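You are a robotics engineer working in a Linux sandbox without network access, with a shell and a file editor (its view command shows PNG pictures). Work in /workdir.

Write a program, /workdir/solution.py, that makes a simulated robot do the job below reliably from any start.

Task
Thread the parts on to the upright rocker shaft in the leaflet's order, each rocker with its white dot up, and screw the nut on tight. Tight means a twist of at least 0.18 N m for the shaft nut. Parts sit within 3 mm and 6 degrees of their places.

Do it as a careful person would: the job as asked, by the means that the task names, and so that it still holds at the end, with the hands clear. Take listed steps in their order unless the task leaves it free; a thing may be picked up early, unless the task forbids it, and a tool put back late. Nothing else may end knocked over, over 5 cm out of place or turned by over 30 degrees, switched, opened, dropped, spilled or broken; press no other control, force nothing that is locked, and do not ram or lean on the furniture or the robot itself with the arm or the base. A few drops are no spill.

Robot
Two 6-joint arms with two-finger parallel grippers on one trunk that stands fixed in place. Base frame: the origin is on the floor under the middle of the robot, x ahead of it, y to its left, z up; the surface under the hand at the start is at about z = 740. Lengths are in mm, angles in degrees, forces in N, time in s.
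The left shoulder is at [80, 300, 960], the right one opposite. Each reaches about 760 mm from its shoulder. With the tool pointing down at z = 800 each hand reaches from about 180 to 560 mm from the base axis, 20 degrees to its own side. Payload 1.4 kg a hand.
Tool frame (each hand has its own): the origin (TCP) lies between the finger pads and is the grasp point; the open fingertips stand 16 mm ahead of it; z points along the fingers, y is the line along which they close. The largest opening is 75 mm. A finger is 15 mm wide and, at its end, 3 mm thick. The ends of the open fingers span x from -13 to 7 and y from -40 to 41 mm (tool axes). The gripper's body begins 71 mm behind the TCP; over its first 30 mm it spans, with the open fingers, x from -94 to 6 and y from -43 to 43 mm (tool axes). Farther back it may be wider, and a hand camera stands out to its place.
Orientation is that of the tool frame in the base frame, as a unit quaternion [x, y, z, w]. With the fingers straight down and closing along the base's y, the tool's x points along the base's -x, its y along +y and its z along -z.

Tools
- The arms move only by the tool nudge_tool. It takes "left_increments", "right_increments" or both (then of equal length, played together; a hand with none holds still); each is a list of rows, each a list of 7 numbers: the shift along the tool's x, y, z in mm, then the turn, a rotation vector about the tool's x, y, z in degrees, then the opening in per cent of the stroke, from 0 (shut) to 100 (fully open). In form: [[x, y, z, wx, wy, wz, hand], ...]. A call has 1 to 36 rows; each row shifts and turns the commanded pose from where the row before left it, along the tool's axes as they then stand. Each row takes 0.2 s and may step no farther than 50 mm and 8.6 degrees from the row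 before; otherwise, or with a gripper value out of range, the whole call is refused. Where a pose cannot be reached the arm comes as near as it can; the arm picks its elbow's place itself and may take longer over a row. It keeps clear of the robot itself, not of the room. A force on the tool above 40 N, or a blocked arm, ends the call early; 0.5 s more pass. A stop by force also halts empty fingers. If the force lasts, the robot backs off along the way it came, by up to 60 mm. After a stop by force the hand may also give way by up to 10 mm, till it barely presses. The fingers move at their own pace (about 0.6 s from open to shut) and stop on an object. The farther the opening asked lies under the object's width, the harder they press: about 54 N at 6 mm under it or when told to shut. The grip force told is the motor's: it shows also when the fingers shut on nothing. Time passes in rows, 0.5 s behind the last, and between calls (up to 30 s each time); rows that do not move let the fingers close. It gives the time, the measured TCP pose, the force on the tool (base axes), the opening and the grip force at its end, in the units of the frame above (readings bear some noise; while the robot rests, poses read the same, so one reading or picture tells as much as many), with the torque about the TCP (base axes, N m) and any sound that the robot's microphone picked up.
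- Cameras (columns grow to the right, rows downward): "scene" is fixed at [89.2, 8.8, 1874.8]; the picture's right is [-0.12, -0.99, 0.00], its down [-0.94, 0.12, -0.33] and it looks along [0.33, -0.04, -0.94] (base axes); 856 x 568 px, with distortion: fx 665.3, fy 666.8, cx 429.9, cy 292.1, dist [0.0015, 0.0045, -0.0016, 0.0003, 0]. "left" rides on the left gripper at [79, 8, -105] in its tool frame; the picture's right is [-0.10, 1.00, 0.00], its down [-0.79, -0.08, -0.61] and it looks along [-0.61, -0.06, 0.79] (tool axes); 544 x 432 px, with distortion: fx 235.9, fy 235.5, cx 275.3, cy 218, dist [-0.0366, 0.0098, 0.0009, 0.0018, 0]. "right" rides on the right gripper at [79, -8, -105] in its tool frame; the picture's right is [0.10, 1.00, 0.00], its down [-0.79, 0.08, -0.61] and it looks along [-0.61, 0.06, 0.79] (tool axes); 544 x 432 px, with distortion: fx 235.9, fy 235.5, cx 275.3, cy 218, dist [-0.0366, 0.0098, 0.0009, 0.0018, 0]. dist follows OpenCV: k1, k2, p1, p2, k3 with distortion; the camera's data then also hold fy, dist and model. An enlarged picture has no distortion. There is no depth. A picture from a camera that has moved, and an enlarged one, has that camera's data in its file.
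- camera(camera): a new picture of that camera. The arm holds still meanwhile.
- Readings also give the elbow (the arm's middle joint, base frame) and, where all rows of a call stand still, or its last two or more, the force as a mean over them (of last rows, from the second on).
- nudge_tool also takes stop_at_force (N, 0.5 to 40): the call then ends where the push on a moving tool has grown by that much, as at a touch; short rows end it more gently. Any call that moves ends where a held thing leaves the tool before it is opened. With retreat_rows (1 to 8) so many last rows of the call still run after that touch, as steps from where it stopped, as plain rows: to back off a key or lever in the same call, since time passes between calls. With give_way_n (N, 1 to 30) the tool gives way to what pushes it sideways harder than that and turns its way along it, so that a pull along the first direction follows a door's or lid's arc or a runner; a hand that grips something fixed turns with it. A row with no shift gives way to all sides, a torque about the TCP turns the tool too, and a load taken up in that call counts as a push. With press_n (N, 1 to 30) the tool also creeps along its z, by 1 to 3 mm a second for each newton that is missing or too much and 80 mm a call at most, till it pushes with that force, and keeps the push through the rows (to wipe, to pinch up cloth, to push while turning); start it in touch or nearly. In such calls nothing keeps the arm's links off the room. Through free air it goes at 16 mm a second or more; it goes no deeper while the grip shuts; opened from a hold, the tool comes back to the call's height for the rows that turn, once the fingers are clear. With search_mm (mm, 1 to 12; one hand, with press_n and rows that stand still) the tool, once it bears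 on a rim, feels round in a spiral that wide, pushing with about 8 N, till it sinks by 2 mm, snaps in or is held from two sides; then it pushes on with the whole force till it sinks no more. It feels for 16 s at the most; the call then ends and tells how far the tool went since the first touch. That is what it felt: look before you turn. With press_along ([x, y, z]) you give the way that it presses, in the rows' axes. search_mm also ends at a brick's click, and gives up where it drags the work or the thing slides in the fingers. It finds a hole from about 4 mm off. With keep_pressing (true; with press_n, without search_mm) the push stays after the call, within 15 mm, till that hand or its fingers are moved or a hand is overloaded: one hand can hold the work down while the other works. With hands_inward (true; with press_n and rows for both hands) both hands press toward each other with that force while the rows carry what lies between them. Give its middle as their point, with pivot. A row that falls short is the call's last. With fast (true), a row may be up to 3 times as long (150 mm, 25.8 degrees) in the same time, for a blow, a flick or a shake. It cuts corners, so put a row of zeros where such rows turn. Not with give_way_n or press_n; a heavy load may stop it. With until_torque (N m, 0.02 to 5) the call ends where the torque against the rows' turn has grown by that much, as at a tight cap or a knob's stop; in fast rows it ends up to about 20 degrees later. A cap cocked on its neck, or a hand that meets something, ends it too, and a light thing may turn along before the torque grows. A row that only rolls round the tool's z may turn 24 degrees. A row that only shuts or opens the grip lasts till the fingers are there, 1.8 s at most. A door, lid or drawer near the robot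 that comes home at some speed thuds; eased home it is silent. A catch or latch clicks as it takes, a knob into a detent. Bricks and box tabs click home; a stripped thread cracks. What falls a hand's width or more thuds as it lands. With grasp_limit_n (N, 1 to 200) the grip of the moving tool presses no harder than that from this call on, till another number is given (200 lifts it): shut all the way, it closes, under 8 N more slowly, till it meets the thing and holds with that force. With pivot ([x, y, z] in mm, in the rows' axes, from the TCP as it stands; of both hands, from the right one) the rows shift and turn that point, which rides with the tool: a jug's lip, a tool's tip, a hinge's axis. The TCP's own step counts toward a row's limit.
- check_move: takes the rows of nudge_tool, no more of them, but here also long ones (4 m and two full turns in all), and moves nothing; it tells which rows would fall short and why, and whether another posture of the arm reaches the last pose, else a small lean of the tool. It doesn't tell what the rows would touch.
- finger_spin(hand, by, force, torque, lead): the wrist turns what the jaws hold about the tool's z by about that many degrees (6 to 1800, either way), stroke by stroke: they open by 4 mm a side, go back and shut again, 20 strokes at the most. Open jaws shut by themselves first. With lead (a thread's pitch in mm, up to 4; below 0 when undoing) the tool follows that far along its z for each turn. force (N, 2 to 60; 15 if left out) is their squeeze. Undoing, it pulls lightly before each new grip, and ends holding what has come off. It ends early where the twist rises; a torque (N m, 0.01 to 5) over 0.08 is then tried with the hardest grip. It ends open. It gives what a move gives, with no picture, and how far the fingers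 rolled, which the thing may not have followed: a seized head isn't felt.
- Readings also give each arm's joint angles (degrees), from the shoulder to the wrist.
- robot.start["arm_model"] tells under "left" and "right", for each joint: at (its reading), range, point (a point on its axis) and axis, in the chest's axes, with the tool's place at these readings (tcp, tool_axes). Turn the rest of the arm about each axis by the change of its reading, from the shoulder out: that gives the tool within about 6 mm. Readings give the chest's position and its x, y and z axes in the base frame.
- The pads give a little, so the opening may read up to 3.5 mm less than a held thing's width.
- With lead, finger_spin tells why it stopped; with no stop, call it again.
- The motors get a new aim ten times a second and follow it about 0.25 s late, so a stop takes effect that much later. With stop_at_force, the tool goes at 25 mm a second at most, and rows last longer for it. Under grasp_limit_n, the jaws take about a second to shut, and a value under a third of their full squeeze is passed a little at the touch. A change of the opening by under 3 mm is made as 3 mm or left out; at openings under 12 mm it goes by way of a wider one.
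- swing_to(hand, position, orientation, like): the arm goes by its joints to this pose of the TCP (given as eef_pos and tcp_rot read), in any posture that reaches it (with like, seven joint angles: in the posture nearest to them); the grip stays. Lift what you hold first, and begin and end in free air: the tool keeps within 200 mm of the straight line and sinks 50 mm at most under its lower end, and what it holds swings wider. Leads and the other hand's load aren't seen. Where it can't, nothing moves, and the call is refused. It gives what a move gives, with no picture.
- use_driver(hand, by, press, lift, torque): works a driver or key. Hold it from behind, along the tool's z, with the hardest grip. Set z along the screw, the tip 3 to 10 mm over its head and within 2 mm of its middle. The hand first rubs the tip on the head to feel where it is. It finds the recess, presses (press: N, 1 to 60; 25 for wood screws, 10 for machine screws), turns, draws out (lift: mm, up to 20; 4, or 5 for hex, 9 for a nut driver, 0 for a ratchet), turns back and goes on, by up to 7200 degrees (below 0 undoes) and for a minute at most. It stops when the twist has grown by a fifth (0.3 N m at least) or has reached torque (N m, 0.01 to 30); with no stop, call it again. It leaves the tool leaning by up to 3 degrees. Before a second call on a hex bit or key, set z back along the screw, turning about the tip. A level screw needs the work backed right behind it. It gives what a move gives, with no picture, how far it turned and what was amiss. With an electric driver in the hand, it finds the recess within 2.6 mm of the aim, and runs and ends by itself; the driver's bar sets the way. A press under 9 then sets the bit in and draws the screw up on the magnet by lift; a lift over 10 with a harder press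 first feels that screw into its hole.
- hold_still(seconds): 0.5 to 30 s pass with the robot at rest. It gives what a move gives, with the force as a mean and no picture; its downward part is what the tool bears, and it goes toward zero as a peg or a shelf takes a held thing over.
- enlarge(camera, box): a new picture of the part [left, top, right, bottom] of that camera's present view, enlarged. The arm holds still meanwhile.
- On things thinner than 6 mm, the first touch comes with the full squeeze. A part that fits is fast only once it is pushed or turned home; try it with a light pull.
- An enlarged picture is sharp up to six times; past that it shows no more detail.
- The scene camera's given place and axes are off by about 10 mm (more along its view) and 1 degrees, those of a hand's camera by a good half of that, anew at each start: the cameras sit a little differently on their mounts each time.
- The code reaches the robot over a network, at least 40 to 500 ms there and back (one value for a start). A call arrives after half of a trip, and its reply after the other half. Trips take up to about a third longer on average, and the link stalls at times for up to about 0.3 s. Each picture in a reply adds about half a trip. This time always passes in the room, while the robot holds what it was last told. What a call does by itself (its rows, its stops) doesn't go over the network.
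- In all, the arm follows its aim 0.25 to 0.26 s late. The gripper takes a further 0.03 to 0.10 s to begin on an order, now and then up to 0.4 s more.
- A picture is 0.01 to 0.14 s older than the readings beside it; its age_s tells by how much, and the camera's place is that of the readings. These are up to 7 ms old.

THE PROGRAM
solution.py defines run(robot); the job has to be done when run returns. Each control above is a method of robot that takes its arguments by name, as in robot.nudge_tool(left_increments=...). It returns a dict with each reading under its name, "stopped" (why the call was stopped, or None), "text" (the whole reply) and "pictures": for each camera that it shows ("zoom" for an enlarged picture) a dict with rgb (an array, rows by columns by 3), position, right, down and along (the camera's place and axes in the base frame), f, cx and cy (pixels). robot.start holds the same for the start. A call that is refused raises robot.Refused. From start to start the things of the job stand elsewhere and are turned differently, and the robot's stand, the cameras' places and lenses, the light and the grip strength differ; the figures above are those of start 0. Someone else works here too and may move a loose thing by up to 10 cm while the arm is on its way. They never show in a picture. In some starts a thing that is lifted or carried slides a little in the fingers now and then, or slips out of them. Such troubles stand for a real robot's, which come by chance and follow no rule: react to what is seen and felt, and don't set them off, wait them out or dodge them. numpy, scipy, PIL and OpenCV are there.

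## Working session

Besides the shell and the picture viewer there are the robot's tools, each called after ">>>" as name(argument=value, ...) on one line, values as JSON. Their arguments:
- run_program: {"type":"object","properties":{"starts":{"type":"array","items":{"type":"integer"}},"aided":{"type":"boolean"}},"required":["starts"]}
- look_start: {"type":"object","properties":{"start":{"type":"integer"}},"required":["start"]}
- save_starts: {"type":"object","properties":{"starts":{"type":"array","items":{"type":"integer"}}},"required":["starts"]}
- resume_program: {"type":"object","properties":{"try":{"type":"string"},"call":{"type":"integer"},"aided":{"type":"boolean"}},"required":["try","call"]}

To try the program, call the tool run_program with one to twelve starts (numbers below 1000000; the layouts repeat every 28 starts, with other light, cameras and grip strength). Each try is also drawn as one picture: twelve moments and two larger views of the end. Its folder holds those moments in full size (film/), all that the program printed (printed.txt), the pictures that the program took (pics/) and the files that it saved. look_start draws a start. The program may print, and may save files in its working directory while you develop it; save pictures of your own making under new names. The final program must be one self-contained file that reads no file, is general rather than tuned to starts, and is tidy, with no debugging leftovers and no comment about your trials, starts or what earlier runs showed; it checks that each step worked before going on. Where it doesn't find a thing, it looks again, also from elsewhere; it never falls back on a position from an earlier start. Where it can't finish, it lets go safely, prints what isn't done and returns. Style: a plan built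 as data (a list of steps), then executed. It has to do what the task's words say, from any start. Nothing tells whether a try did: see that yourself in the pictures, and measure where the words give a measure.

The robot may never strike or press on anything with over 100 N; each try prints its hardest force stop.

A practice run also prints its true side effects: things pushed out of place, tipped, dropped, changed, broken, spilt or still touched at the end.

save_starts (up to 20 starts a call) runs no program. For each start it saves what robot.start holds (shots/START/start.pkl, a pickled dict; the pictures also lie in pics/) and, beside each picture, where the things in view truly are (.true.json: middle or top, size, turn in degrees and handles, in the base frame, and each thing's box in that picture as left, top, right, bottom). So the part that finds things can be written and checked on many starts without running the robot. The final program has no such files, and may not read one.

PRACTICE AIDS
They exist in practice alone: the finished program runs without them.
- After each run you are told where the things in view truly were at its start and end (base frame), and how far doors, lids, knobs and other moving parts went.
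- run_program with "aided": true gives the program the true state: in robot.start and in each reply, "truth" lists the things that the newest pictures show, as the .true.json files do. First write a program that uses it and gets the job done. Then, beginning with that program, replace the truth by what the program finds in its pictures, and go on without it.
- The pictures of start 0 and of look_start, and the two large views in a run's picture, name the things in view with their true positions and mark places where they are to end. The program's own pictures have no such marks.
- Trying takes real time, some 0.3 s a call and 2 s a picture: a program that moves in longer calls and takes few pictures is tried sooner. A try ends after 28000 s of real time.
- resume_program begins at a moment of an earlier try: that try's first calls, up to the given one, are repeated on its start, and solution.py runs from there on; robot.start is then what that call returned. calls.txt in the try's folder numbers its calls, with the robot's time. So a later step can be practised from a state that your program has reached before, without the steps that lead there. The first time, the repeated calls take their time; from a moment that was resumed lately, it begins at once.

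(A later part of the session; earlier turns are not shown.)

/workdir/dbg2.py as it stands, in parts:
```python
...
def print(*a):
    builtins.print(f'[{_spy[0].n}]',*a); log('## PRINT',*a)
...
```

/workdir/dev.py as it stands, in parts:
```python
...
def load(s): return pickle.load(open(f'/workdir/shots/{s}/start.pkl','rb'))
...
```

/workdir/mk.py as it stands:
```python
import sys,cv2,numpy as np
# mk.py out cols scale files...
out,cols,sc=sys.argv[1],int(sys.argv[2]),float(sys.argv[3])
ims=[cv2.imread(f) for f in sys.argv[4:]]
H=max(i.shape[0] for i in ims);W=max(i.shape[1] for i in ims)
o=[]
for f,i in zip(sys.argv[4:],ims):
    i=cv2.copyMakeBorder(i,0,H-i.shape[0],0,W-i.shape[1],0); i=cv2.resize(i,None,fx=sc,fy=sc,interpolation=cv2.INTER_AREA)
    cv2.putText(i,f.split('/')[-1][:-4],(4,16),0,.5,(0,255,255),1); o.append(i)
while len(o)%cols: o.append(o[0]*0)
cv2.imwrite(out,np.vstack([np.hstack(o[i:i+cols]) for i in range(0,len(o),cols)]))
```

```bash
cd /workdir && cat src/g_chart.py src/e_room.py src/d_reach.py
```

```text
# ---------------------------------------------------------------- the bench from above

CELL = 2.0
CELLS = np.stack(np.broadcast_arrays(*np.mgrid[60:960:CELL, -900:560:CELL], TABLE + 8), -1)


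def cell_of(points):
    cells = np.round((np.asarray(points)[..., :2] - CELLS[0, 0, :2]) / CELL).astype(int)
    return tuple(np.moveaxis(np.clip(cells, 0, np.array(CELLS.shape[:2]) - 1), -1, 0))


def tones(rgb):
    """Redness, yellowness and brightness, on scales where wood varies by less than one."""
    red, green, blue = np.moveaxis(np.log(rgb.astype(np.float32) + 10), -1, 0)
    return np.stack([(red - green) / 0.095, (green - blue) / 0.13, (red + green + blue) / 1.5], -1)


def largest(mask):
    labels, _ = ndimage.label(mask)
    return labels == np.bincount(labels[mask], minlength=2).argmax()


def depth(mask):
    return ndimage.distance_transform_edt(mask) * CELL


def filled(cells):
    """A mask of the convex hull of some cells."""
    hull = cv2.convexHull(np.stack(cells[::-1], -1).astype(np.int32))
    return cv2.fillConvexPoly(np.zeros(CELLS.shape[:2], np.uint8), hull, 1) > 0


def thinned(points, gap):
    kept = []
    while len(points):
        kept.append(points[0])
        points = points[norm(points - points[0]) > gap]
    return np.array(kept).reshape(-1, 3)


class Chart:
    """Where a picture shows bare wood, and where something lies on it."""

    def __init__(self, picture):
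        pixels = picture.project(CELLS)
        self.seen = picture.shows(pixels)
        colour = tones(sample(cv2.GaussianBlur(picture.rgb, (0, 0), 0.5), pixels))
        middle = self.seen & (norm((CELLS[..., :2] - [450, -150]) / [200, 350]) < 1)
        warm = colour[middle & (colour[..., 1] > np.percentile(colour[middle][:, 1], 50))]
        wood = largest(self.seen & (norm((colour - np.median(warm, 0)) * [1, 1, 0.7]) < 1.3))
        for _ in range(3):
            weight = cv2.GaussianBlur(wood.astype(np.float32), (0, 0), 10)
            usual = cv2.GaussianBlur(colour * wood[..., None], (0, 0), 10) / (weight[..., None] + 1e-6)
            wood = self.seen & (weight > 0.02) & (norm(colour - usual) < 1)
            wood &= largest(ndimage.binary_dilation(wood, iterations=5))
        labels, _ = ndimage.label(ndimage.binary_opening(wood, iterations=2))
        self.wood = (labels > 0) & (np.bincount(labels.ravel())[labels] * CELL ** 2 > 450)
        self.top = depth(filled(np.nonzero(self.wood)))     # how far each cell is from the edge
        self.known = np.zeros_like(self.wood)
        self.eye = picture.frame[:3, 3]

    def under(self, points):
        """The cells that these points hide."""
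        sight = points - self.eye
        return cell_of(self.eye + sight * (CELLS[0, 0, 2] - self.eye[2]) / np.minimum(sight[..., 2:], -1))

    def account_for(self, corners):
        """Leaves what lies behind the convex hull of these corners out of the lumps and walls."""
        self.known |= filled(self.under(corners))

    def lumps(self, least, most):
        """(place, half width) of the things on the wood whose half width lies in this range; lines don't count."""
        girths = cv2.GaussianBlur(depth(~(self.wood | self.known)), (0, 0), 1)
        peaks = (girths == ndimage.maximum_filter(girths, 11)) & self.seen & (girths >= least) & (girths <= most)
        found = []
        for place, girth in sorted(zip(CELLS[peaks] - 8 * UP, girths[peaks]), key=lambda lump: -lump[1]):
            ring = girths[cell_of(place + ring_points(16 + girth, 0, (16 + girth) * np.pi / 18.1)[0])]
            if np.minimum(ring[:18], ring[18:]).max() < girth - 1.8 and all(norm(place - p) > 15 for p, _ in found):
                found.append((place, girth))
        return found

    def walls(self):
        """Places along the borders of the large things that stand on the bench."""
        inward = depth(depth(~(self.wood | self.known)) < 24)
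        return thinned(CELLS[(self.top > 25) & (inward > 13) & (inward < 16)], 20) - 8 * UP

    def clearings(self):
        """Places with bare wood all round, the widest first."""
        width = depth(self.wood)
        wide = width > 46
        return thinned(CELLS[wide][np.argsort(-width[wide])], 55) - 8 * UP


# ---------------------------------------------------------------- keeping clear

TABLE, LINK_RADIUS, WRIST_MOTOR = 740.0, 48.0, 60.0
FINGER_EDGE = np.array([[5.6, 25.7, -56], [5.2, 7.6, -11.7], [5.2, 2.6, 16], [4.5, 0.1, 15.5], [-5.7, 0, 15.6],
                        [-18.6, 0.1, 1.3], [-48.6, 2.1, -32.1]])


def box(low, high):
    return Block(list(itertools.product(*zip(low, high))), drawn=False)


@functools.lru_cache(None)
def fingers(opening):
    tip = [(5.2, 0, 16), (5.2, 2.6, 16), (-5.7, 0, 16), (-5.7, 2.6, 16)]
    waist = [(x, y, -11.7) for x in (5.2, -30.5) for y in (0, 7.6)]
    root = [(x, y, -58) for x in (5.6, -90) for y in (0, 25.7)]
    return [Block((np.array(corners) + [0, opening / 2, 0]) * [1, sign, 1], drawn=False)
            for sign in (1, -1) for corners in (tip + waist, waist + root)]


PALM = box((-94, -43, -101), (6, 43, -58))
CAMERA, LENS = box((6, -22, -120), (93, 22, -90)), np.array([79.0, 0.0, -105.0])
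HAND_BODY = [PALM, CAMERA, box((-78, -34, -200), (-10, 34, -100))]
TRUNK = box((-300, -460, 0), (172, 460, 885))


def gap_to(block, points):
    return (points @ block.planes[:, :3].T + block.planes[:, 3]).max(-1)


def body_gap(side, poses):
    """For each pose of a hand its gap to the trunk, and that of its camera to its own shoulder and upper arm."""
    corners = np.vstack([hull.corners for hull in (CAMERA, PALM, *fingers(48))])
    corners = np.einsum("nij,mj->nmi", poses[:, :3, :3], corners) + poses[:, None, :3, 3]
    shoulder, elbow = np.split(posture(side, poses)[1][:, 1:3], 2, 1)
    upper_arm = shoulder + np.linspace(0, 1, 9)[:, None] * (elbow - shoulder)
    lens = poses[:, :3, 3] + poses[:, :3, :3] @ LENS
    return np.minimum(gap_to(TRUNK, corners).min(1), norm(upper_arm - lens[:, None]).min(1) - 95)


class Room:
    """What the hands keep clear of: the bench top, balls (x, y, z, radius) and blocks."""

    def __init__(self, balls, blocks, top):
        self.balls, self.blocks, self.top = np.vstack(balls), blocks, top
        self.tree = cKDTree(self.balls[:, :3])

    def inland(self, poses):
        """How far from the edge of the bench these poses are."""
        return self.top[cell_of(poses[..., :3, 3])]

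    def gap(self, balls):
        return (norm(balls[:, None, :3] - self.balls[:, :3]) - balls[:, 3:] - self.balls[:, 3]).min()

    def clearance(self, side, poses, opening, load=()):
        """For each pose of the hand the least gap between the arm, with its load, and the room."""
        _, joints, axes = posture(side, poses)
        elbow, knuckle, wrist = np.split(joints[:, 2:5], 3, 1)
        motor = wrist + WRIST_MOTOR * axes[:, 4:5]
        forearm = elbow + np.linspace(0, 1, 7)[:, None] * (knuckle - elbow)
        links = np.concatenate([forearm, wrist, motor, (knuckle + motor) / 2], 1)
        distance, nearest = self.tree.query(links)
        gaps = [(distance - self.balls[nearest, 3]).min(1) - LINK_RADIUS]
        gaps += [gap_to(block, links).min(1) - LINK_RADIUS for block in self.blocks]
        middles = poses[:, :3, 3] - 75 * poses[:, :3, 2]
        pairs = cKDTree(middles).sparse_distance_matrix(self.tree, 165, output_type="ndarray")
        which, balls = pairs["i"], self.balls[pairs["j"]]
        local = np.einsum("ni,nij->nj", balls[:, :3] - poses[which, :3, 3], poses[which, :3, :3])
        for hulls, allowance in ((fingers(round(opening)), 14), (HAND_BODY + list(load), 0)):
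            for hull in hulls:
                corners = np.einsum("nij,mj->nmi", poses[:, :3, :3], hull.corners) + poses[:, None, :3, 3]
                gaps += [gap_to(block, corners).min(1) for block in self.blocks]
                gaps.append(corners[..., 2].min(1) - TABLE + allowance)
                np.minimum.at(gaps[0], which, gap_to(hull, local) - balls[:, 3])
        return np.min(gaps, 0)


def to_polar(side, frame):
    """A pose as distance, bearing and height from the arm's foot, and heading, lean and roll from that bearing."""
    x, y, z = frame[:3, 3] - foot_of(side)
    bearing = np.degrees(np.arctan2(y, x))
    heading, pitch, roll = Rotation.from_matrix(frame[:3, :3] * [-1, 1, -1]).as_euler("ZYX", degrees=True)
    return np.array([np.hypot(x, y), bearing, z, wrap(heading - bearing), -pitch, roll])


def from_polar(side, values):
    distance, bearing, z, heading, lean, roll = np.atleast_2d(values).T
    result = np.tile(np.eye(4), (len(z), 1, 1))
    result[:, :3, 3] = foot_of(side) + np.c_[distance * np.cos(np.radians(bearing)),
                                             distance * np.sin(np.radians(bearing)), z]
    axes = Rotation.from_euler("ZYX", np.c_[heading + bearing, -lean, roll], degrees=True).as_matrix()
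    result[:, :3, :3] = axes * [-1, 1, -1]
    return result


def sweep(stops, pitch):
    """Polar stops along a way through these, so close that no part of the hand goes much over pitch mm."""
    values = [np.array(stops[:1])]
    for a, b in zip(stops, stops[1:]):
        length = norm((b - a) * [1, np.radians(max(a[0], b[0])), 1, 3.5, 3.5, 3.5])
        values.append(np.linspace(a, b, int(length / pitch) + 2)[1:])
    return np.vstack(values)


def find_way(ends, free, rng):
    """Polar stops from one end to the other along which all is free, or None. Ways grow from both until they meet."""

    def extend(ways, aim):
        way = ways[norm(([way[-1] for way in ways] - aim) * [1, 7, 1, 2, 2, 2]).argmin()]
        stops = sweep([way[-1], aim], 10.0)
        clear = np.r_[free(stops), False].argmin()
        if clear > 3 or clear == len(stops):
            ways.append(way + [aim if clear == len(stops) else stops[clear * 2 // 3]])
        return clear == len(stops)

    outward, homeward = [[ends[0]]], [[ends[1]]]
    for ours, theirs in [(outward, homeward), (homeward, outward)] * 100:
        if extend(theirs, ours[-1][-1]):
            return outward[-1] + homeward[-1][-2::-1]
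        scatter = rng.normal([-0.4, 0, 0.8, 0, 0, 0], 1, (30, 6)) * [90, 14, 80, 25, 12, 0]
        aims = theirs[rng.integers(len(theirs))][-1] + scatter * rng.uniform(0.3, 1.2)
        extend(theirs, aims[free(aims).argmax()])
    return None


def shortened(way, free, rng):
    for _ in range(30 if len(way) > 2 else 0):
        first, last = np.sort(rng.choice(len(way) - 1, 2, replace=False))
        link = [way[leg] + share * (way[leg + 1] - way[leg]) for leg, share in zip((first, last), rng.random(2))]
        if last - first > 1 and free(sweep([way[first], way[last]], 10.0)).all():
            way = way[:first + 1] + way[last:]
        elif free(sweep(link, 10.0)).all():
            way = way[:first + 1] + link + way[last + 1:]
    return way


# ---------------------------------------------------------------- reach

SIDES = {"left": 1, "right": -1}
UPPER_ARM, FOREARM, WRIST_DROP = 264.0, 252.3, 74.0
WRIST = np.array([-43.9, 0.0, -166.2])
PAD = np.array([1.2, 0.0, 12.0])
JOINT_LOW = np.array([-140, -80, 32, -82, 12, -112])
JOINT_HIGH = np.array([140, 110, 165, 82, 168, 112])


def foot_of(side):
    """Where an arm's first axis meets the height of the shoulders."""
    return np.array([60.0, 300.0 * side, 960.0])


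def hand_pose(place, heading, lean):
    """Poses of a hand whose fingers point down and, by the lean, out along the heading."""
    place = np.asarray(place, float)
    heading, lean, _ = np.broadcast_arrays(np.radians(heading), np.radians(lean), place[..., 0])
    ahead = np.stack([np.cos(heading), np.sin(heading), 0 * heading], -1)
    c, s = np.cos(lean)[..., None], np.sin(lean)[..., None]
    result = np.tile(np.eye(4), heading.shape + (1, 1))
    result[..., :3, 0], result[..., :3, 1] = -c * ahead - s * UP, np.cross(UP, ahead)
    result[..., :3, 2], result[..., :3, 3] = s * ahead - c * UP, place
    return result


def grip_pose(point, heading, lean):
    """Poses of a hand that has a point between the ends of its fingers."""
    poses = hand_pose(point, heading, lean)
    poses[..., :3, 3] -= poses[..., :3, :3] @ PAD
    return poses


def posture(side, poses):
    """For tool poses: the six joint angles, and a point on and the direction of each joint's axis."""
    x, z = poses[..., :3, 0], poses[..., :3, 2]
    foot = foot_of(side) + 0 * z
    wrist = poses[..., :3, 3] + poses[..., :3, :3] @ WRIST
    out = unit((wrist - foot) * [1, 1, 0])
    across = np.cross(UP, out)
    tilt_axis = unit(np.cross(z, across))
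    knuckle, shoulder = wrist + WRIST_DROP * np.cross(tilt_axis, across), foot + 20 * out

    def dot(a, b):
        return (a * b).sum(-1)

    def slope(vector):
        return np.arctan2(vector[..., 2], dot(vector, out))

    span = norm(knuckle - shoulder)
    upper, lower = (np.arccos(np.clip((a * a + span ** 2 - b * b) / (2 * a * span), -1, 1))
                    for a, b in ((UPPER_ARM, FOREARM), (FOREARM, UPPER_ARM)))
    rise, fall = slope(knuckle - shoulder) + upper, slope(knuckle - shoulder) - lower
    elbow = shoulder + UPPER_ARM * (np.cos(rise)[..., None] * out + np.sin(rise)[..., None] * UP)
    angles = np.degrees(np.stack([-side * np.arctan2(out[..., 1], out[..., 0]), -rise, rise - fall,
                                  fall - slope(tilt_axis), side * np.arcsin(dot(z, across)),
                                  side * np.arctan2(dot(x, np.cross(z, tilt_axis)), -dot(x, tilt_axis))], -1))
    return (angles + [0, 90, 13.75, 76.2, 90, 0], np.stack([foot, shoulder, elbow, knuckle, wrist, wrist], -2),
            np.stack([UP + 0 * z, across, across, across, tilt_axis, z], -2))


def freedom(angles):
    """Degrees left to the nearest end of a joint's working range."""
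    return np.minimum(angles - JOINT_LOW, JOINT_HIGH - angles).min(-1)
```

```bash
cd /workdir && ls runs/037_start205/pics | sed -n 1,3p; ls runs/037_start205 | grep -v jpg; python3 mk.py view/a.png 2 1.0 runs/037_start205/film/05_905s.png runs/037_start205/film/06_959s.png runs/037_start205/film/07_1071s.png runs/037_start205/film/00_0s.png; grep -n "lump\|evict\|choice" runs/037_start205/log.txt | head -70
```

```text
000_left.json
000_left.png
000_right.json
calls.txt
film
film.png
log.txt
pics
printed.txt
rec.pkl
solution.py
state_00_0.z
state_01_2.z
state_02_21.z
state_03_43.z
state_04_63.z
state_05_136.z
state_06_136.z
state_07_167.z
state_08_167.z
state_09_198.z
state_10_198.z
state_11_224.z
state_12_224.z
state_13_292.z
state_14_292.z
state_15_325.z
state_16_357.z
state_17_387.z
state_18_387.z
state_19_412.z
state_20_412.z
15:## lump [ 292. -396.] ('red exhaust rocker', array([ 291., -395.]), -175, 0)
17:## lump [ 614. -334.] ('red exhaust rocker', array([ 610., -332.]), -175, 0)
19:## lump [410.  98.] ('pedestal', array([405.,  95.]), 125, 0)
21:## lump [526. 118.] ('pedestal', array([527., 119.]), -73, 0)
23:## lump [ 418. -284.] ('blue inlet rocker', array([ 417., -283.]), 54, 0)
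25:## lump [ 484. -130.] ('nut', array([ 483., -130.]), -4, 0)
27:## lump [508.  14.] ('pedestal', array([522.,   2.]), -129, 0)
29:## lump [422. -14.] ('blue inlet rocker', array([420., -14.]), -11, 0)
31:## lump [ 246. -240.] ('red exhaust rocker', array([ 244., -237.]), -59, 0)
33:## lump [324.  24.] ('collar', array([324.,  22.]), -2, 0)
35:## lump [ 264. -110.] ('spring', array([ 262., -105.]), 9, 0)
37:## lump [ 516. -458.] None
39:## lump [ 528. -542.] None
41:## lump [ 402. -222.] ('spring', array([ 399., -215.]), 4, 0)
43:## lump [ 330. -462.] None
45:## lump [ 664. -386.] None
94:## lump [ 578. -386.] None
96:## lump [ 228. -386.] None
97:## evict lay blue inlet rocker [420. -14.] -11 left (-24, 35, 24) m1.4 [450.  42.] 0
127:## lump [450.  42.] ('blue inlet rocker', array([448.,  43.]), 0, 0)
130:## choice take blue inlet rocker [448.  43.] 0 left (8, 35, 8) m14.6 (11.7, -60.8, -82.2, 60.0, 0.0) cpu1.0
164:## lump [444. 124.] None
166:## lump [404. 148.] ('pedestal', array([405., 124.]), 173, 0)
167:## choice lay blue inlet rocker [ 417. -283.] 54 right (0, 25, 0) m4.4 (array([ 336., -256.]), -60) cpu5.2
203:## lump [ 338. -258.] ('blue inlet rocker', array([ 336., -255.]), -60, 0)
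204:## choice take blue inlet rocker [ 336. -255.] -60 left (8, 45, 8) m15.3 (12.3, -82.2, -82.2, 60.0, 0.0) cpu0.7
272:## choice take pedestal [527. 119.] -73 left (82, 40, 8) m5.9 (5.0, -21.9, -7.9, 60.0, 0.0) cpu0.4
334:## choice take red exhaust rocker [ 244. -237.] -59 left (-16, 40, 16) m15.5 (13.7, -68.5, -105.5, 60.0, 0.0) cpu0.5
397:## lump [ 420. -468.] None
398:## choice take spring [ 399. -215.] 4 right (15, 30, 0) m19.5 (15.0, -13.3, -13.3, 60.0, 0.0) cpu0.1
449:## lump [ 516. -458.] None
451:## lump [ 528. -542.] None
453:## lump [ 330. -462.] None
455:## lump [ 578. -386.] None
457:## lump [446. 122.] None
459:## lump [ 228. -386.] None
465:## lump [314. 120.] ('blue inlet rocker', array([312., 123.]), -30, 0)
470:## lump [ 232. -374.] None
475:## lump [ 650. -376.] ('red exhaust rocker', array([ 614., -333.]), -176, 0)
476:## lump [ 578. -376.] None
478:## lump [ 426. -376.] None
480:## lump [ 526. -376.] None
482:## lump [ 364. -376.] None
484:## lump [ 542. -376.] None
486:## lump [446. 126.] ('pedestal', array([424., 112.]), 112, 0)
488:## lump [ 422. -478.] None
507:## lump [ 526. -536.] None
509:## lump [ 516. -458.] None
511:## lump [ 330. -462.] None
513:## lump [ 578. -386.] None
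515:## lump [446. 122.] None
517:## lump [ 216. -386.] None
518:## choice take blue inlet rocker [312. 123.] -30 left (-8, 35, 8) m15.8 (12.5, -50.1, -96.8, 60.0, 0.0) cpu0.4
581:## lump [ 230. -384.] None
582:## choice take pedestal [522.   2.] -129 left (98, 40, 8) m16.1 (13.6, -30.2, 9.6, 60.0, 0.0) cpu0.3
697:## choice take red exhaust rocker [ 291. -395.] -175 right (172, 20, 8) m6.3 (10.5, 31.7, 83.9, 60.0, 0.0) cpu0.5
758:## choice take spring [ 262. -105.] 9 right (60, 30, 0) m19.3 (15.0, -13.3, -13.3, 60.0, 0.0) cpu0.1
809:## lump [ 526. -536.] None
811:## lump [ 516. -458.] None
813:## lump [ 330. -462.] None
815:## lump [ 578. -386.] None
817:## lump [446. 122.] None
826:## lump [ 254. -378.] None
831:## lump [ 648. -378.] ('red exhaust rocker', array([ 611., -335.]), -172, 0)
832:## lump [ 578. -380.] None
833:## lump [ 676. -380.] None
835:## lump [ 426. -378.] None
837:## lump [ 544. -378.] None
839:## lump [ 364. -378.] None
840:## lump [ 442. -378.] ('pedestal', array([ 467., -394.]), 109, 0)
```

View /workdir/view/a.png

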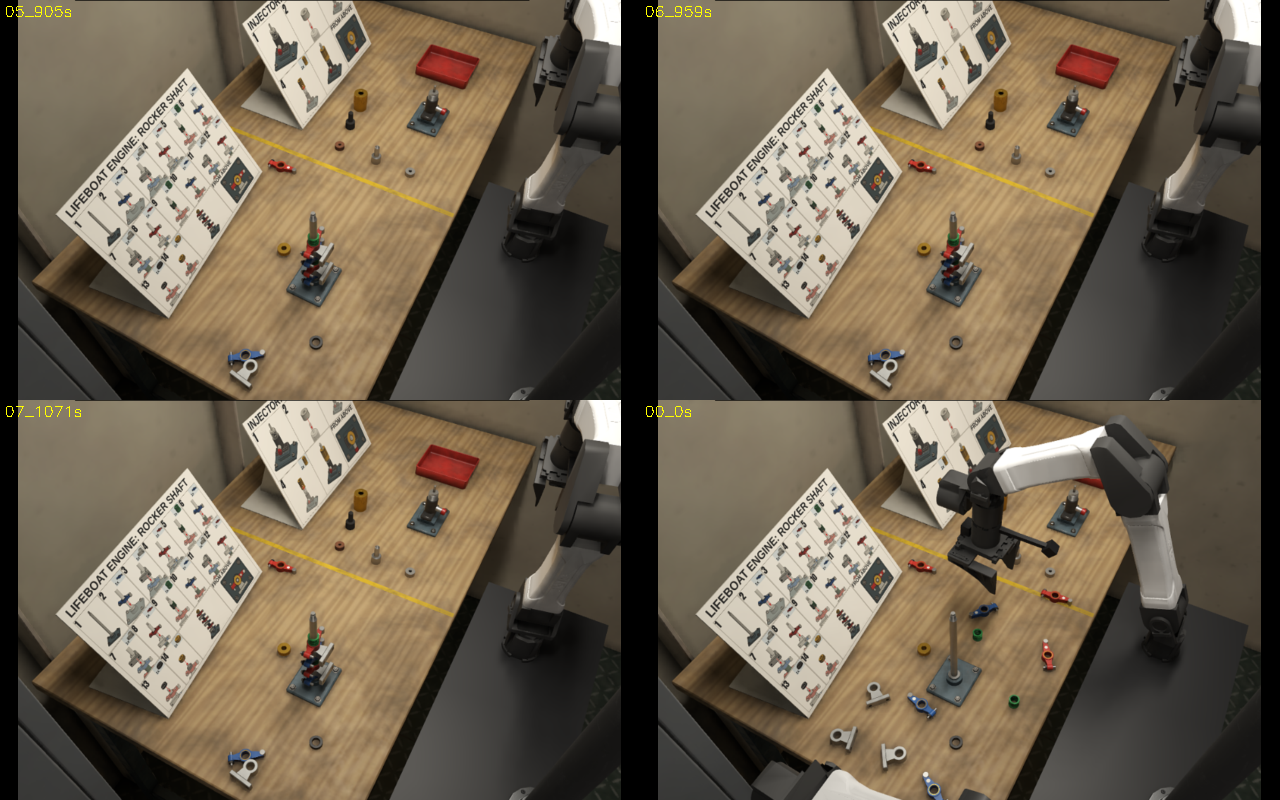

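```bash
cd /workdir && sed -n 126,168p runs/037_start205/log.txt | cut -c1-250; cat runs/037_start205/printed.txt | head -8 | cut -c1-200
```

```text
63 enlarge {'camera': 'scene', 'box': [264, 412, 407, 506]}
## lump [450.  42.] ('blue inlet rocker', array([448.,  43.]), 0, 0)
## STEP 4 thread on a blue inlet rocker at call 63
64 camera {'camera': 'scene'}
## choice take blue inlet rocker [448.  43.] 0 left (8, 35, 8) m14.6 (11.7, -60.8, -82.2, 60.0, 0.0) cpu1.0
65 t168.8 left rows1 g64 {'grasp_limit_n': 200} pos[111.5, 520.9, 1006.3] o48.0 gf0.1 F[0.4, -0.5, -1.3] T[0.03, -0.01, -0.07] heard=None stop=None
66 t176.6 left rows32 g64 {} pos[453.0, 27.5, 816.2] o48.0 gf0.0 F[-5.5, 6.7, 1.3] T[-0.08, -0.04, -0.07] heard=None stop=None
   > come_down miss [ 2.8  2.9 -2.3  0.2  0.2  0.3] free 16
67 enlarge {'camera': 'left', 'box': [177, 38, 373, 194]}
# fit d016 come_down q0.81 d [ 1.3 -1.5  0.3  0.2 -0.  -0.2] 
68 t179.4 left rows6 g64 {} pos[457.1, 28.2, 776.1] o48.0 gf0.0 F[-0.4, -0.7, 1.9] T[0.0, 0.08, 0.04] heard=None stop=None
   > come_down miss [-0.3  0.6 -0.9  0.3  0.4 -0.2] free 56
69 enlarge {'camera': 'left', 'box': [200, 103, 350, 222]}
# fit d017 come_down q0.79 d [0.8 1.4 0.6 0.  0.  0.1] 
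70 t181.5 left rows3 g64 {} pos[457.7, 31.4, 757.8] o48.0 gf0.1 F[-0.1, 0.7, 1.0] T[0.03, 0.01, -0.03] heard=None stop=None
   > come_down miss [-0.3 -1.2  1.8 -0.2  0.1 -0.1] free 56
71 t182.9 left rows3 g64 {} pos[455.7, 31.4, 758.2] o48.0 gf0.0 F[0.1, -0.5, -1.2] T[0.04, -0.03, 0.02] heard=None stop=None
   > come_down miss [ 1.6 -1.3  1.4 -0.2 -0.4  0.1] free 56
72 t184.2 left rows2 g64 {} pos[461.1, 27.3, 762.5] o48.0 gf0.0 F[0.1, 0.0, -0.4] T[0.01, 0.05, -0.01] heard=None stop=None
   > come_down miss [-3.6  3.  -2.8  0.4  0.4  0.1] free 56
73 t185.4 left rows2 g64 {} pos[458.1, 29.0, 759.9] o48.0 gf0.0 F[2.6, -2.6, -1.2] T[0.01, 0.05, -0.01] heard=None stop=None
   > come_down miss [-0.7  1.2 -0.2  0.5  0.3 -0.2] free 56
74 t186.6 left rows1 g0 {'grasp_limit_n': 200} pos[457.8, 28.6, 759.9] o23.8 gf58.4 F[3.1, -2.9, 0.3] T[-0.01, 0.07, -0.06] heard=None stop=None
75 t188.6 left rows6 g0 {} pos[457.9, 31.3, 813.1] o23.8 gf57.9 F[1.1, -1.2, -2.8] T[-0.01, -0.04, 0.06] heard=None stop=None
   > pick miss [ 0.5 -2.7  1.8 -0.5 -0.6 -0.2] free 56
76 t190.8 left rows17 g0 {} pos[451.7, -2.6, 881.8] o0.0 gf41.9 F[0.7, -0.5, 0.0] T[-0.01, 0.0, 0.0] heard=None stop=stopped in row 4 (left hand): the held thing left the tool; the commanded pose is now the measured one
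   > mount miss [ -48.9 -100.7  134.6    1.6    3.1  -47.3] free 12
## PRINT thread on a blue inlet rocker: the left hand was stopped: stopped in row 4 (left hand): the held thing left the tool; the commanded pose is now the measured one
77 t191.8 left rows1 g0 {} pos[451.7, -2.6, 881.8] o0.0 gf43.1 F[1.4, 0.0, 0.3] T[-0.01, -0.02, 0.0] heard=None stop=None
78 t199.6 left rows32 g0 {} pos[112.1, 520.0, 1013.0] o0.0 gf41.9 F[1.0, -3.3, -3.4] T[0.09, 0.05, 0.02] heard=None stop=None
   > park miss [-0.   1.9 -0.9  0.1  0.1  0.2] free 15
79 camera {'camera': 'scene'}
80 enlarge {'camera': 'scene', 'box': [306, 270, 533, 420]}
# best d018 find_on_shaft q0.29 [389.9 -91.1 766. ] yaw 91.0 tilt 0.1
# best d019 find_on_shaft q0.27 [390.9 -93.2 815.2] yaw 122.6 tilt 0.1
## stack blue inlet rocker None truth []
81 camera {'camera': 'scene'}
82 enlarge {'camera': 'scene', 'box': [234, 465, 377, 559]}
## lump [444. 124.] None
83 enlarge {'camera': 'scene', 'box': [250, 473, 393, 568]}
## lump [404. 148.] ('pedestal', array([405., 124.]), 173, 0)
## choice lay blue inlet rocker [ 417. -283.] 54 right (0, 25, 0) m4.4 (array([ 336., -256.]), -60) cpu5.2
84 t212.9 right rows1 g64 {'grasp_limit_n': 200} pos[125.5, -538.9, 1007.2] o48.0 gf0.0 F[-0.1, 0.4, -0.2] T[0.02, -0.01, -0.01] heard=None stop=None
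[76] thread on a blue inlet rocker: the left hand was stopped: stopped in row 4 (left hand): the held thing left the tool; the commanded pose is now the measured one
[249] thread on a blue inlet rocker: the left hand was stopped: stopped in row 11 (left hand): the force on the tool passed its limit at 40 N (the readings are from after the stop); the commanded pose
[251] withdraw: the left hand was stopped: stopped in row 7 (left hand): the force on the tool passed its limit at 42 N (the readings are from after the stop); the commanded pose is now the measured o
[433] thread on a blue inlet rocker: the left hand was stopped: stopped in row 11 (left hand): the force on the tool passed its limit at 40 N (the readings are from after the stop); the commanded pose
[435] withdraw: the left hand was stopped: stopped in row 7 (left hand): the force on the tool passed its limit at 47 N (the readings are from after the stop); the commanded pose is now the measured o
[462] thread on a blue inlet rocker: the left hand was stopped: stopped in row 11 (left hand): the force on the tool passed its limit at 40 N (the readings are from after the stop); the commanded pose
[464] withdraw: the left hand was stopped: stopped in row 6 (left hand): the force on the tool passed its limit at 43 N (the readings are from after the stop); the commanded pose is now the measured o
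[492] thread on a blue inlet rocker: the left hand was stopped: stopped in row 11 (left hand): the force on the tool passed its limit at 45 N (the readings are from after the stop); the commanded pose
```

```bash
cd /workdir && python3 - <<'E'
import pickle
s,rec=pickle.load(open('runs/037_start205/rec.pkl','rb'))
for n,h,kw,o in rec:
    if n in (426,433,435,437,492): print(n,h,o[h+'_eef_pos'],o[h+'_elbow'],o[h+'_joint angles']); 
    if n==433: print(o['text'][:1500])
E
cat dev.py | head -60; cat t60.py | head -40
```

```text
426 left [418.0, 127.2, 1028.2] [137.0, 264.1, 1215.9] [24.7, 14.2, 0.0, 78.6, 61.3, 88.2, 2.9]
433 left [421.1, 230.8, 1042.6] [93.9, 299.0, 1223.8] [1.2, 3.1, 0.0, 92.0, 54.2, 67.3, -3.9]
time: 948.8
left_eef_pos: [421.1, 230.8, 1042.6]
left_tcp_rot: [0.094, 0.942, -0.185, 0.264]
left_contact_force: [-3.4, -2.7, -2.3]
left_torque: [0.15, -0.13, -0.16]
left_opening: 71.8
left_gripper_force: 0.0
left_joint angles: [1.2, 3.1, 0.0, 92.0, 54.2, 67.3, -3.9]
left_elbow: [93.9, 299.0, 1223.8]
right_eef_pos: [122.4, -538.5, 1005.6]
right_tcp_rot: [0.615, 0.773, -0.092, 0.124]
right_contact_force: [-0.3, -0.1, -0.3]
right_torque: [0.02, -0.02, -0.04]
right_opening: 35.5
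right_gripper_force: 0.0
right_joint angles: [-75.7, -12.1, 0.0, 109.1, 65.2, 89.8, 1.3]
right_elbow: [51.0, -264.9, 1217.8]
left joints allow a turn about the tool's z of: [120.0, -120.0]
the left forearm leant on something, up to 5 N
chest position: [-0.1, 0.1, 960.1]
chest axes: [[1.0, 0.0002, 0.0001], [-0.0002, 1.0, 0.0001], [-0.0001, -0.0001, 1.0]]
stops so far: 3, the hardest at 42 N
stopped in row 11 (left hand): the force on the tool passed its limit at 40 N (the readings are from after the stop); the commanded pose is now the measured one
435 left [397.0, 235.7, 1056.5] [73.0, 300.9, 1224.0] [-4.5, -1.4, 0.0, 96.3, 55.4, 54.5, -9.0]
437 left [126.2, 520.6, 1011.2] [41.0, 232.0, 1207.9] [-74.6, -20.1, 0.0, 114.3, 63.3, 90.4, 8.2]
492 left [422.7, 231.6, 1047.4] [93.1, 300.0, 1224.0] [0.3, 2.7, 0.0, 92.0, 53.7, 65.2, -4.7]
import glob,pickle,json,sys,time
for f in sorted(glob.glob('/workdir/src/[a-y]_*.py')): exec(compile(open(f).read(),f,'exec'))
np.set_printoptions(precision=2,suppress=True,linewidth=200)
def draw(pic,solids,T,k=2,screens=(),gamma=.6,crop=True,im=None,col=(0,255,0),pitch=1.0):
    P,_=outline(solids,carry(inverse(T),pic.frame[:3,3]),pitch,[(s,inverse(T)@f) for s,f in screens]); uv=pic.project(carry(T,P))
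    if im is None:
        im=(255*(pic.rgb[:,:,::-1]/255.)**gamma).astype(np.uint8); im=cv2.resize(im,None,fx=k,fy=k,interpolation=cv2.INTER_CUBIC)
    for u,v in uv[pic.shows(uv)]: cv2.circle(im,(int(round((u+.5)*k-.5)),int(round((v+.5)*k-.5))),1 if k>1 else 0,col,-1)
    if crop and pic.shows(uv).any():
        uv=uv[pic.shows(uv)]; a=np.maximum(uv.min(0)-12,0)*k; b=(uv.max(0)+12)*k; im=im[int(a[1]):int(b[1]),int(a[0]):int(b[0])]
    return im
def sheet(ims,out='/workdir/view/a.png',W=1700):
    rows=[[]]
    for im in ims:
        if sum(i.shape[1] for i in rows[-1])+im.shape[1]>W and rows[-1]: rows.append([])
        rows[-1].append(im[:,:W])
    o=[]
    for r in rows:
        H=max(i.shape[0] for i in r); x=np.hstack([np.pad(i,((0,H-i.shape[0]),(0,0),(0,0))) for i in r]); o.append(np.pad(x,((0,0),(0,W-x.shape[1]),(0,0))))
    cv2.imwrite(out,np.vstack(o))
def load(s): return pickle.load(open(f'/workdir/shots/{s}/start.pkl','rb'))
def truth(s,c='scene'): return json.load(open(f'/workdir/shots/{s}/pics/000_{c}.true.json'))['things']
SH={'exhaust rocker':(rocker(36),(3.5,0)),'inlet rocker':(rocker(32),(1.5,0)),'shaft pedestal':(pedestal(),(0,-9)),'end collar':(collar(),(0,0)),'shaft nut':(nut(),(0,0)),'spacer spring':(spring(),(0,0))}
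def tpose(t): return level([*t['centre'][:2],740],t['yaw'])@pose(-np.r_[SH[t['name']][1],0])
def tplate(s):
    if s%28==23: return level([340,-370,740],-135)
    c=[t['centre'] for t in truth(s%28) if t['name']=='new spacer'][0]; return level([c[0]+60,c[1]+370,740],-90)
def shot(path):
    d=json.load(open(path.replace('.png','.json'))); d['rgb']=cv2.imread(path)[:,:,::-1]; return d
def scatter(x,y,c=None,title='',size=(480,300),yr=None):
    x,y=np.array(x,float),np.array(y,float); W,H=size; im=np.full((H,W,3),255,np.uint8); x0,x1=x.min(),x.max()+1e-9; y0,y1=yr or (y.min(),y.max()+1e-9)
    X=lambda v:int(40+(v-x0)/(x1-x0)*(W-50)); Y=lambda v:int(H-20-(v-y0)/(y1-y0)*(H-40))
    for v in np.linspace(y0,y1,7): cv2.line(im,(40,Y(v)),(W,Y(v)),(220,220,220)); cv2.putText(im,f'{v:.1f}',(0,Y(v)+4),0,.38,(0,0,0))
    for v in np.linspace(x0,x1,5): cv2.putText(im,f'{v:.1f}',(X(v)-22,H-4),0,.38,(0,0,0))
    for i in range(len(x)):
        t=0 if c is None else float(np.clip(c[i],-1,1)); cv2.circle(im,(X(x[i]),Y(y[i])),2,(int(128-127*t),int(150*(1-abs(t))),int(128+127*t)),-1)
    cv2.putText(im,title,(50,14),0,.5,(0,0,0)); return im
def _rich(x):
    if isinstance(x,tuple) and x and isinstance(x[0],str) and x[0]=='Part': return Part([k for k in KINDS if k.name==x[1]][0],x[2])
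    if isinstance(x,list): return [_rich(y) for y in x]
    return x
def state(run,step):
    import zlib,types
    S=pickle.loads(zlib.decompress(open(glob.glob(f'/workdir/runs/{run}*/state_{step:02d}_*.z')[0],'rb').read()))
    d=load(0); d.setdefault('stopped',None); job=Job(types.SimpleNamespace(start=d))
    for o,s in zip([job,job.bench,*job.arms],S): vars(o).update({k:_rich(v) for k,v in s.items()})
    return job
def pic_files(run):
    import re
    d=glob.glob(f'/workdir/runs/{run}*')[0]
    calls=[int(l.split()[0]) for l in open(d+'/log.txt') if re.match(r'\d+ (camera|enlarge) ',l)]
    fs=sorted(glob.glob(d+'/pics/*.png'),key=lambda f:int(f.split('/')[-1].split('_')[0]))
    return dict(zip(calls[::-1],fs[::-1]))
def scene_pic(run,call,b):
    p=Picture(shot(pic_files(run)[call])); p.frame=b.correction@p.frame; return p
from dev import *
def at(run,step,call,hand):
    job=state(run,step); rec=pickle.load(open(glob.glob(f'runs/{run}*')[0]+'/rec.pkl','rb'))[1]
    r=[x for x in rec if x[0]<=call][-1]
    for a in job.arms: a.take(r[3])
    return job,[a for a in job.arms if a.name==hand][0]
def case86():
    job,arm=at('035_start86',12,172,'left'); arm.grip=77; b=job.bench
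    b.parts=[p for p in b.parts if norm(p.frame[:2,3]-[501,-80])>10]
    return job,arm,from_polar(arm.side,job.parking(arm))[0],b.room()
def case98():
    job,arm=at('035_start98',12,333,'right'); b=job.bench; arm.grip=0
    p=min(b.parts,key=lambda p:norm(p.frame[:2,3]-[601,-174])); b.parts.remove(p)
    f=level([601,-174,740+arm.pose[2,3]-763],-76); arm.load=Part(INLET,inverse(hand_on(level([601,-174,740],-76),9.5,24,45))@level([601,-174,740],-76))
    return job,arm,job.bearing_at(arm,moved(level([420,176,740],30),HOVER*UP)),b.room()
if __name__=='__main__':
  for c in (case86,case98):
    job,arm,target,room=c()
    load=[Block(arm.load.corners,drawn=False)] if arm.load else []
    ends=np.array([arm.pose,target]); print([to_polar(arm.side,e) for e in ends],arm.freedom(ends),room.clearance(arm.side,ends,57,load),room.inland(ends))
    for gap in (22,14,8,4):
        t=time.time(); W=[arm.route(target,room,gap) for _ in range(4)]; print(gap,[w is not None and len(w) for w in W],round(time.time()-t,1))
        for w in W:
            if w is not None: print(np.array([to_polar(arm.side,p) for p in w[::max(len(w)//10,1)]]).round()); break
```

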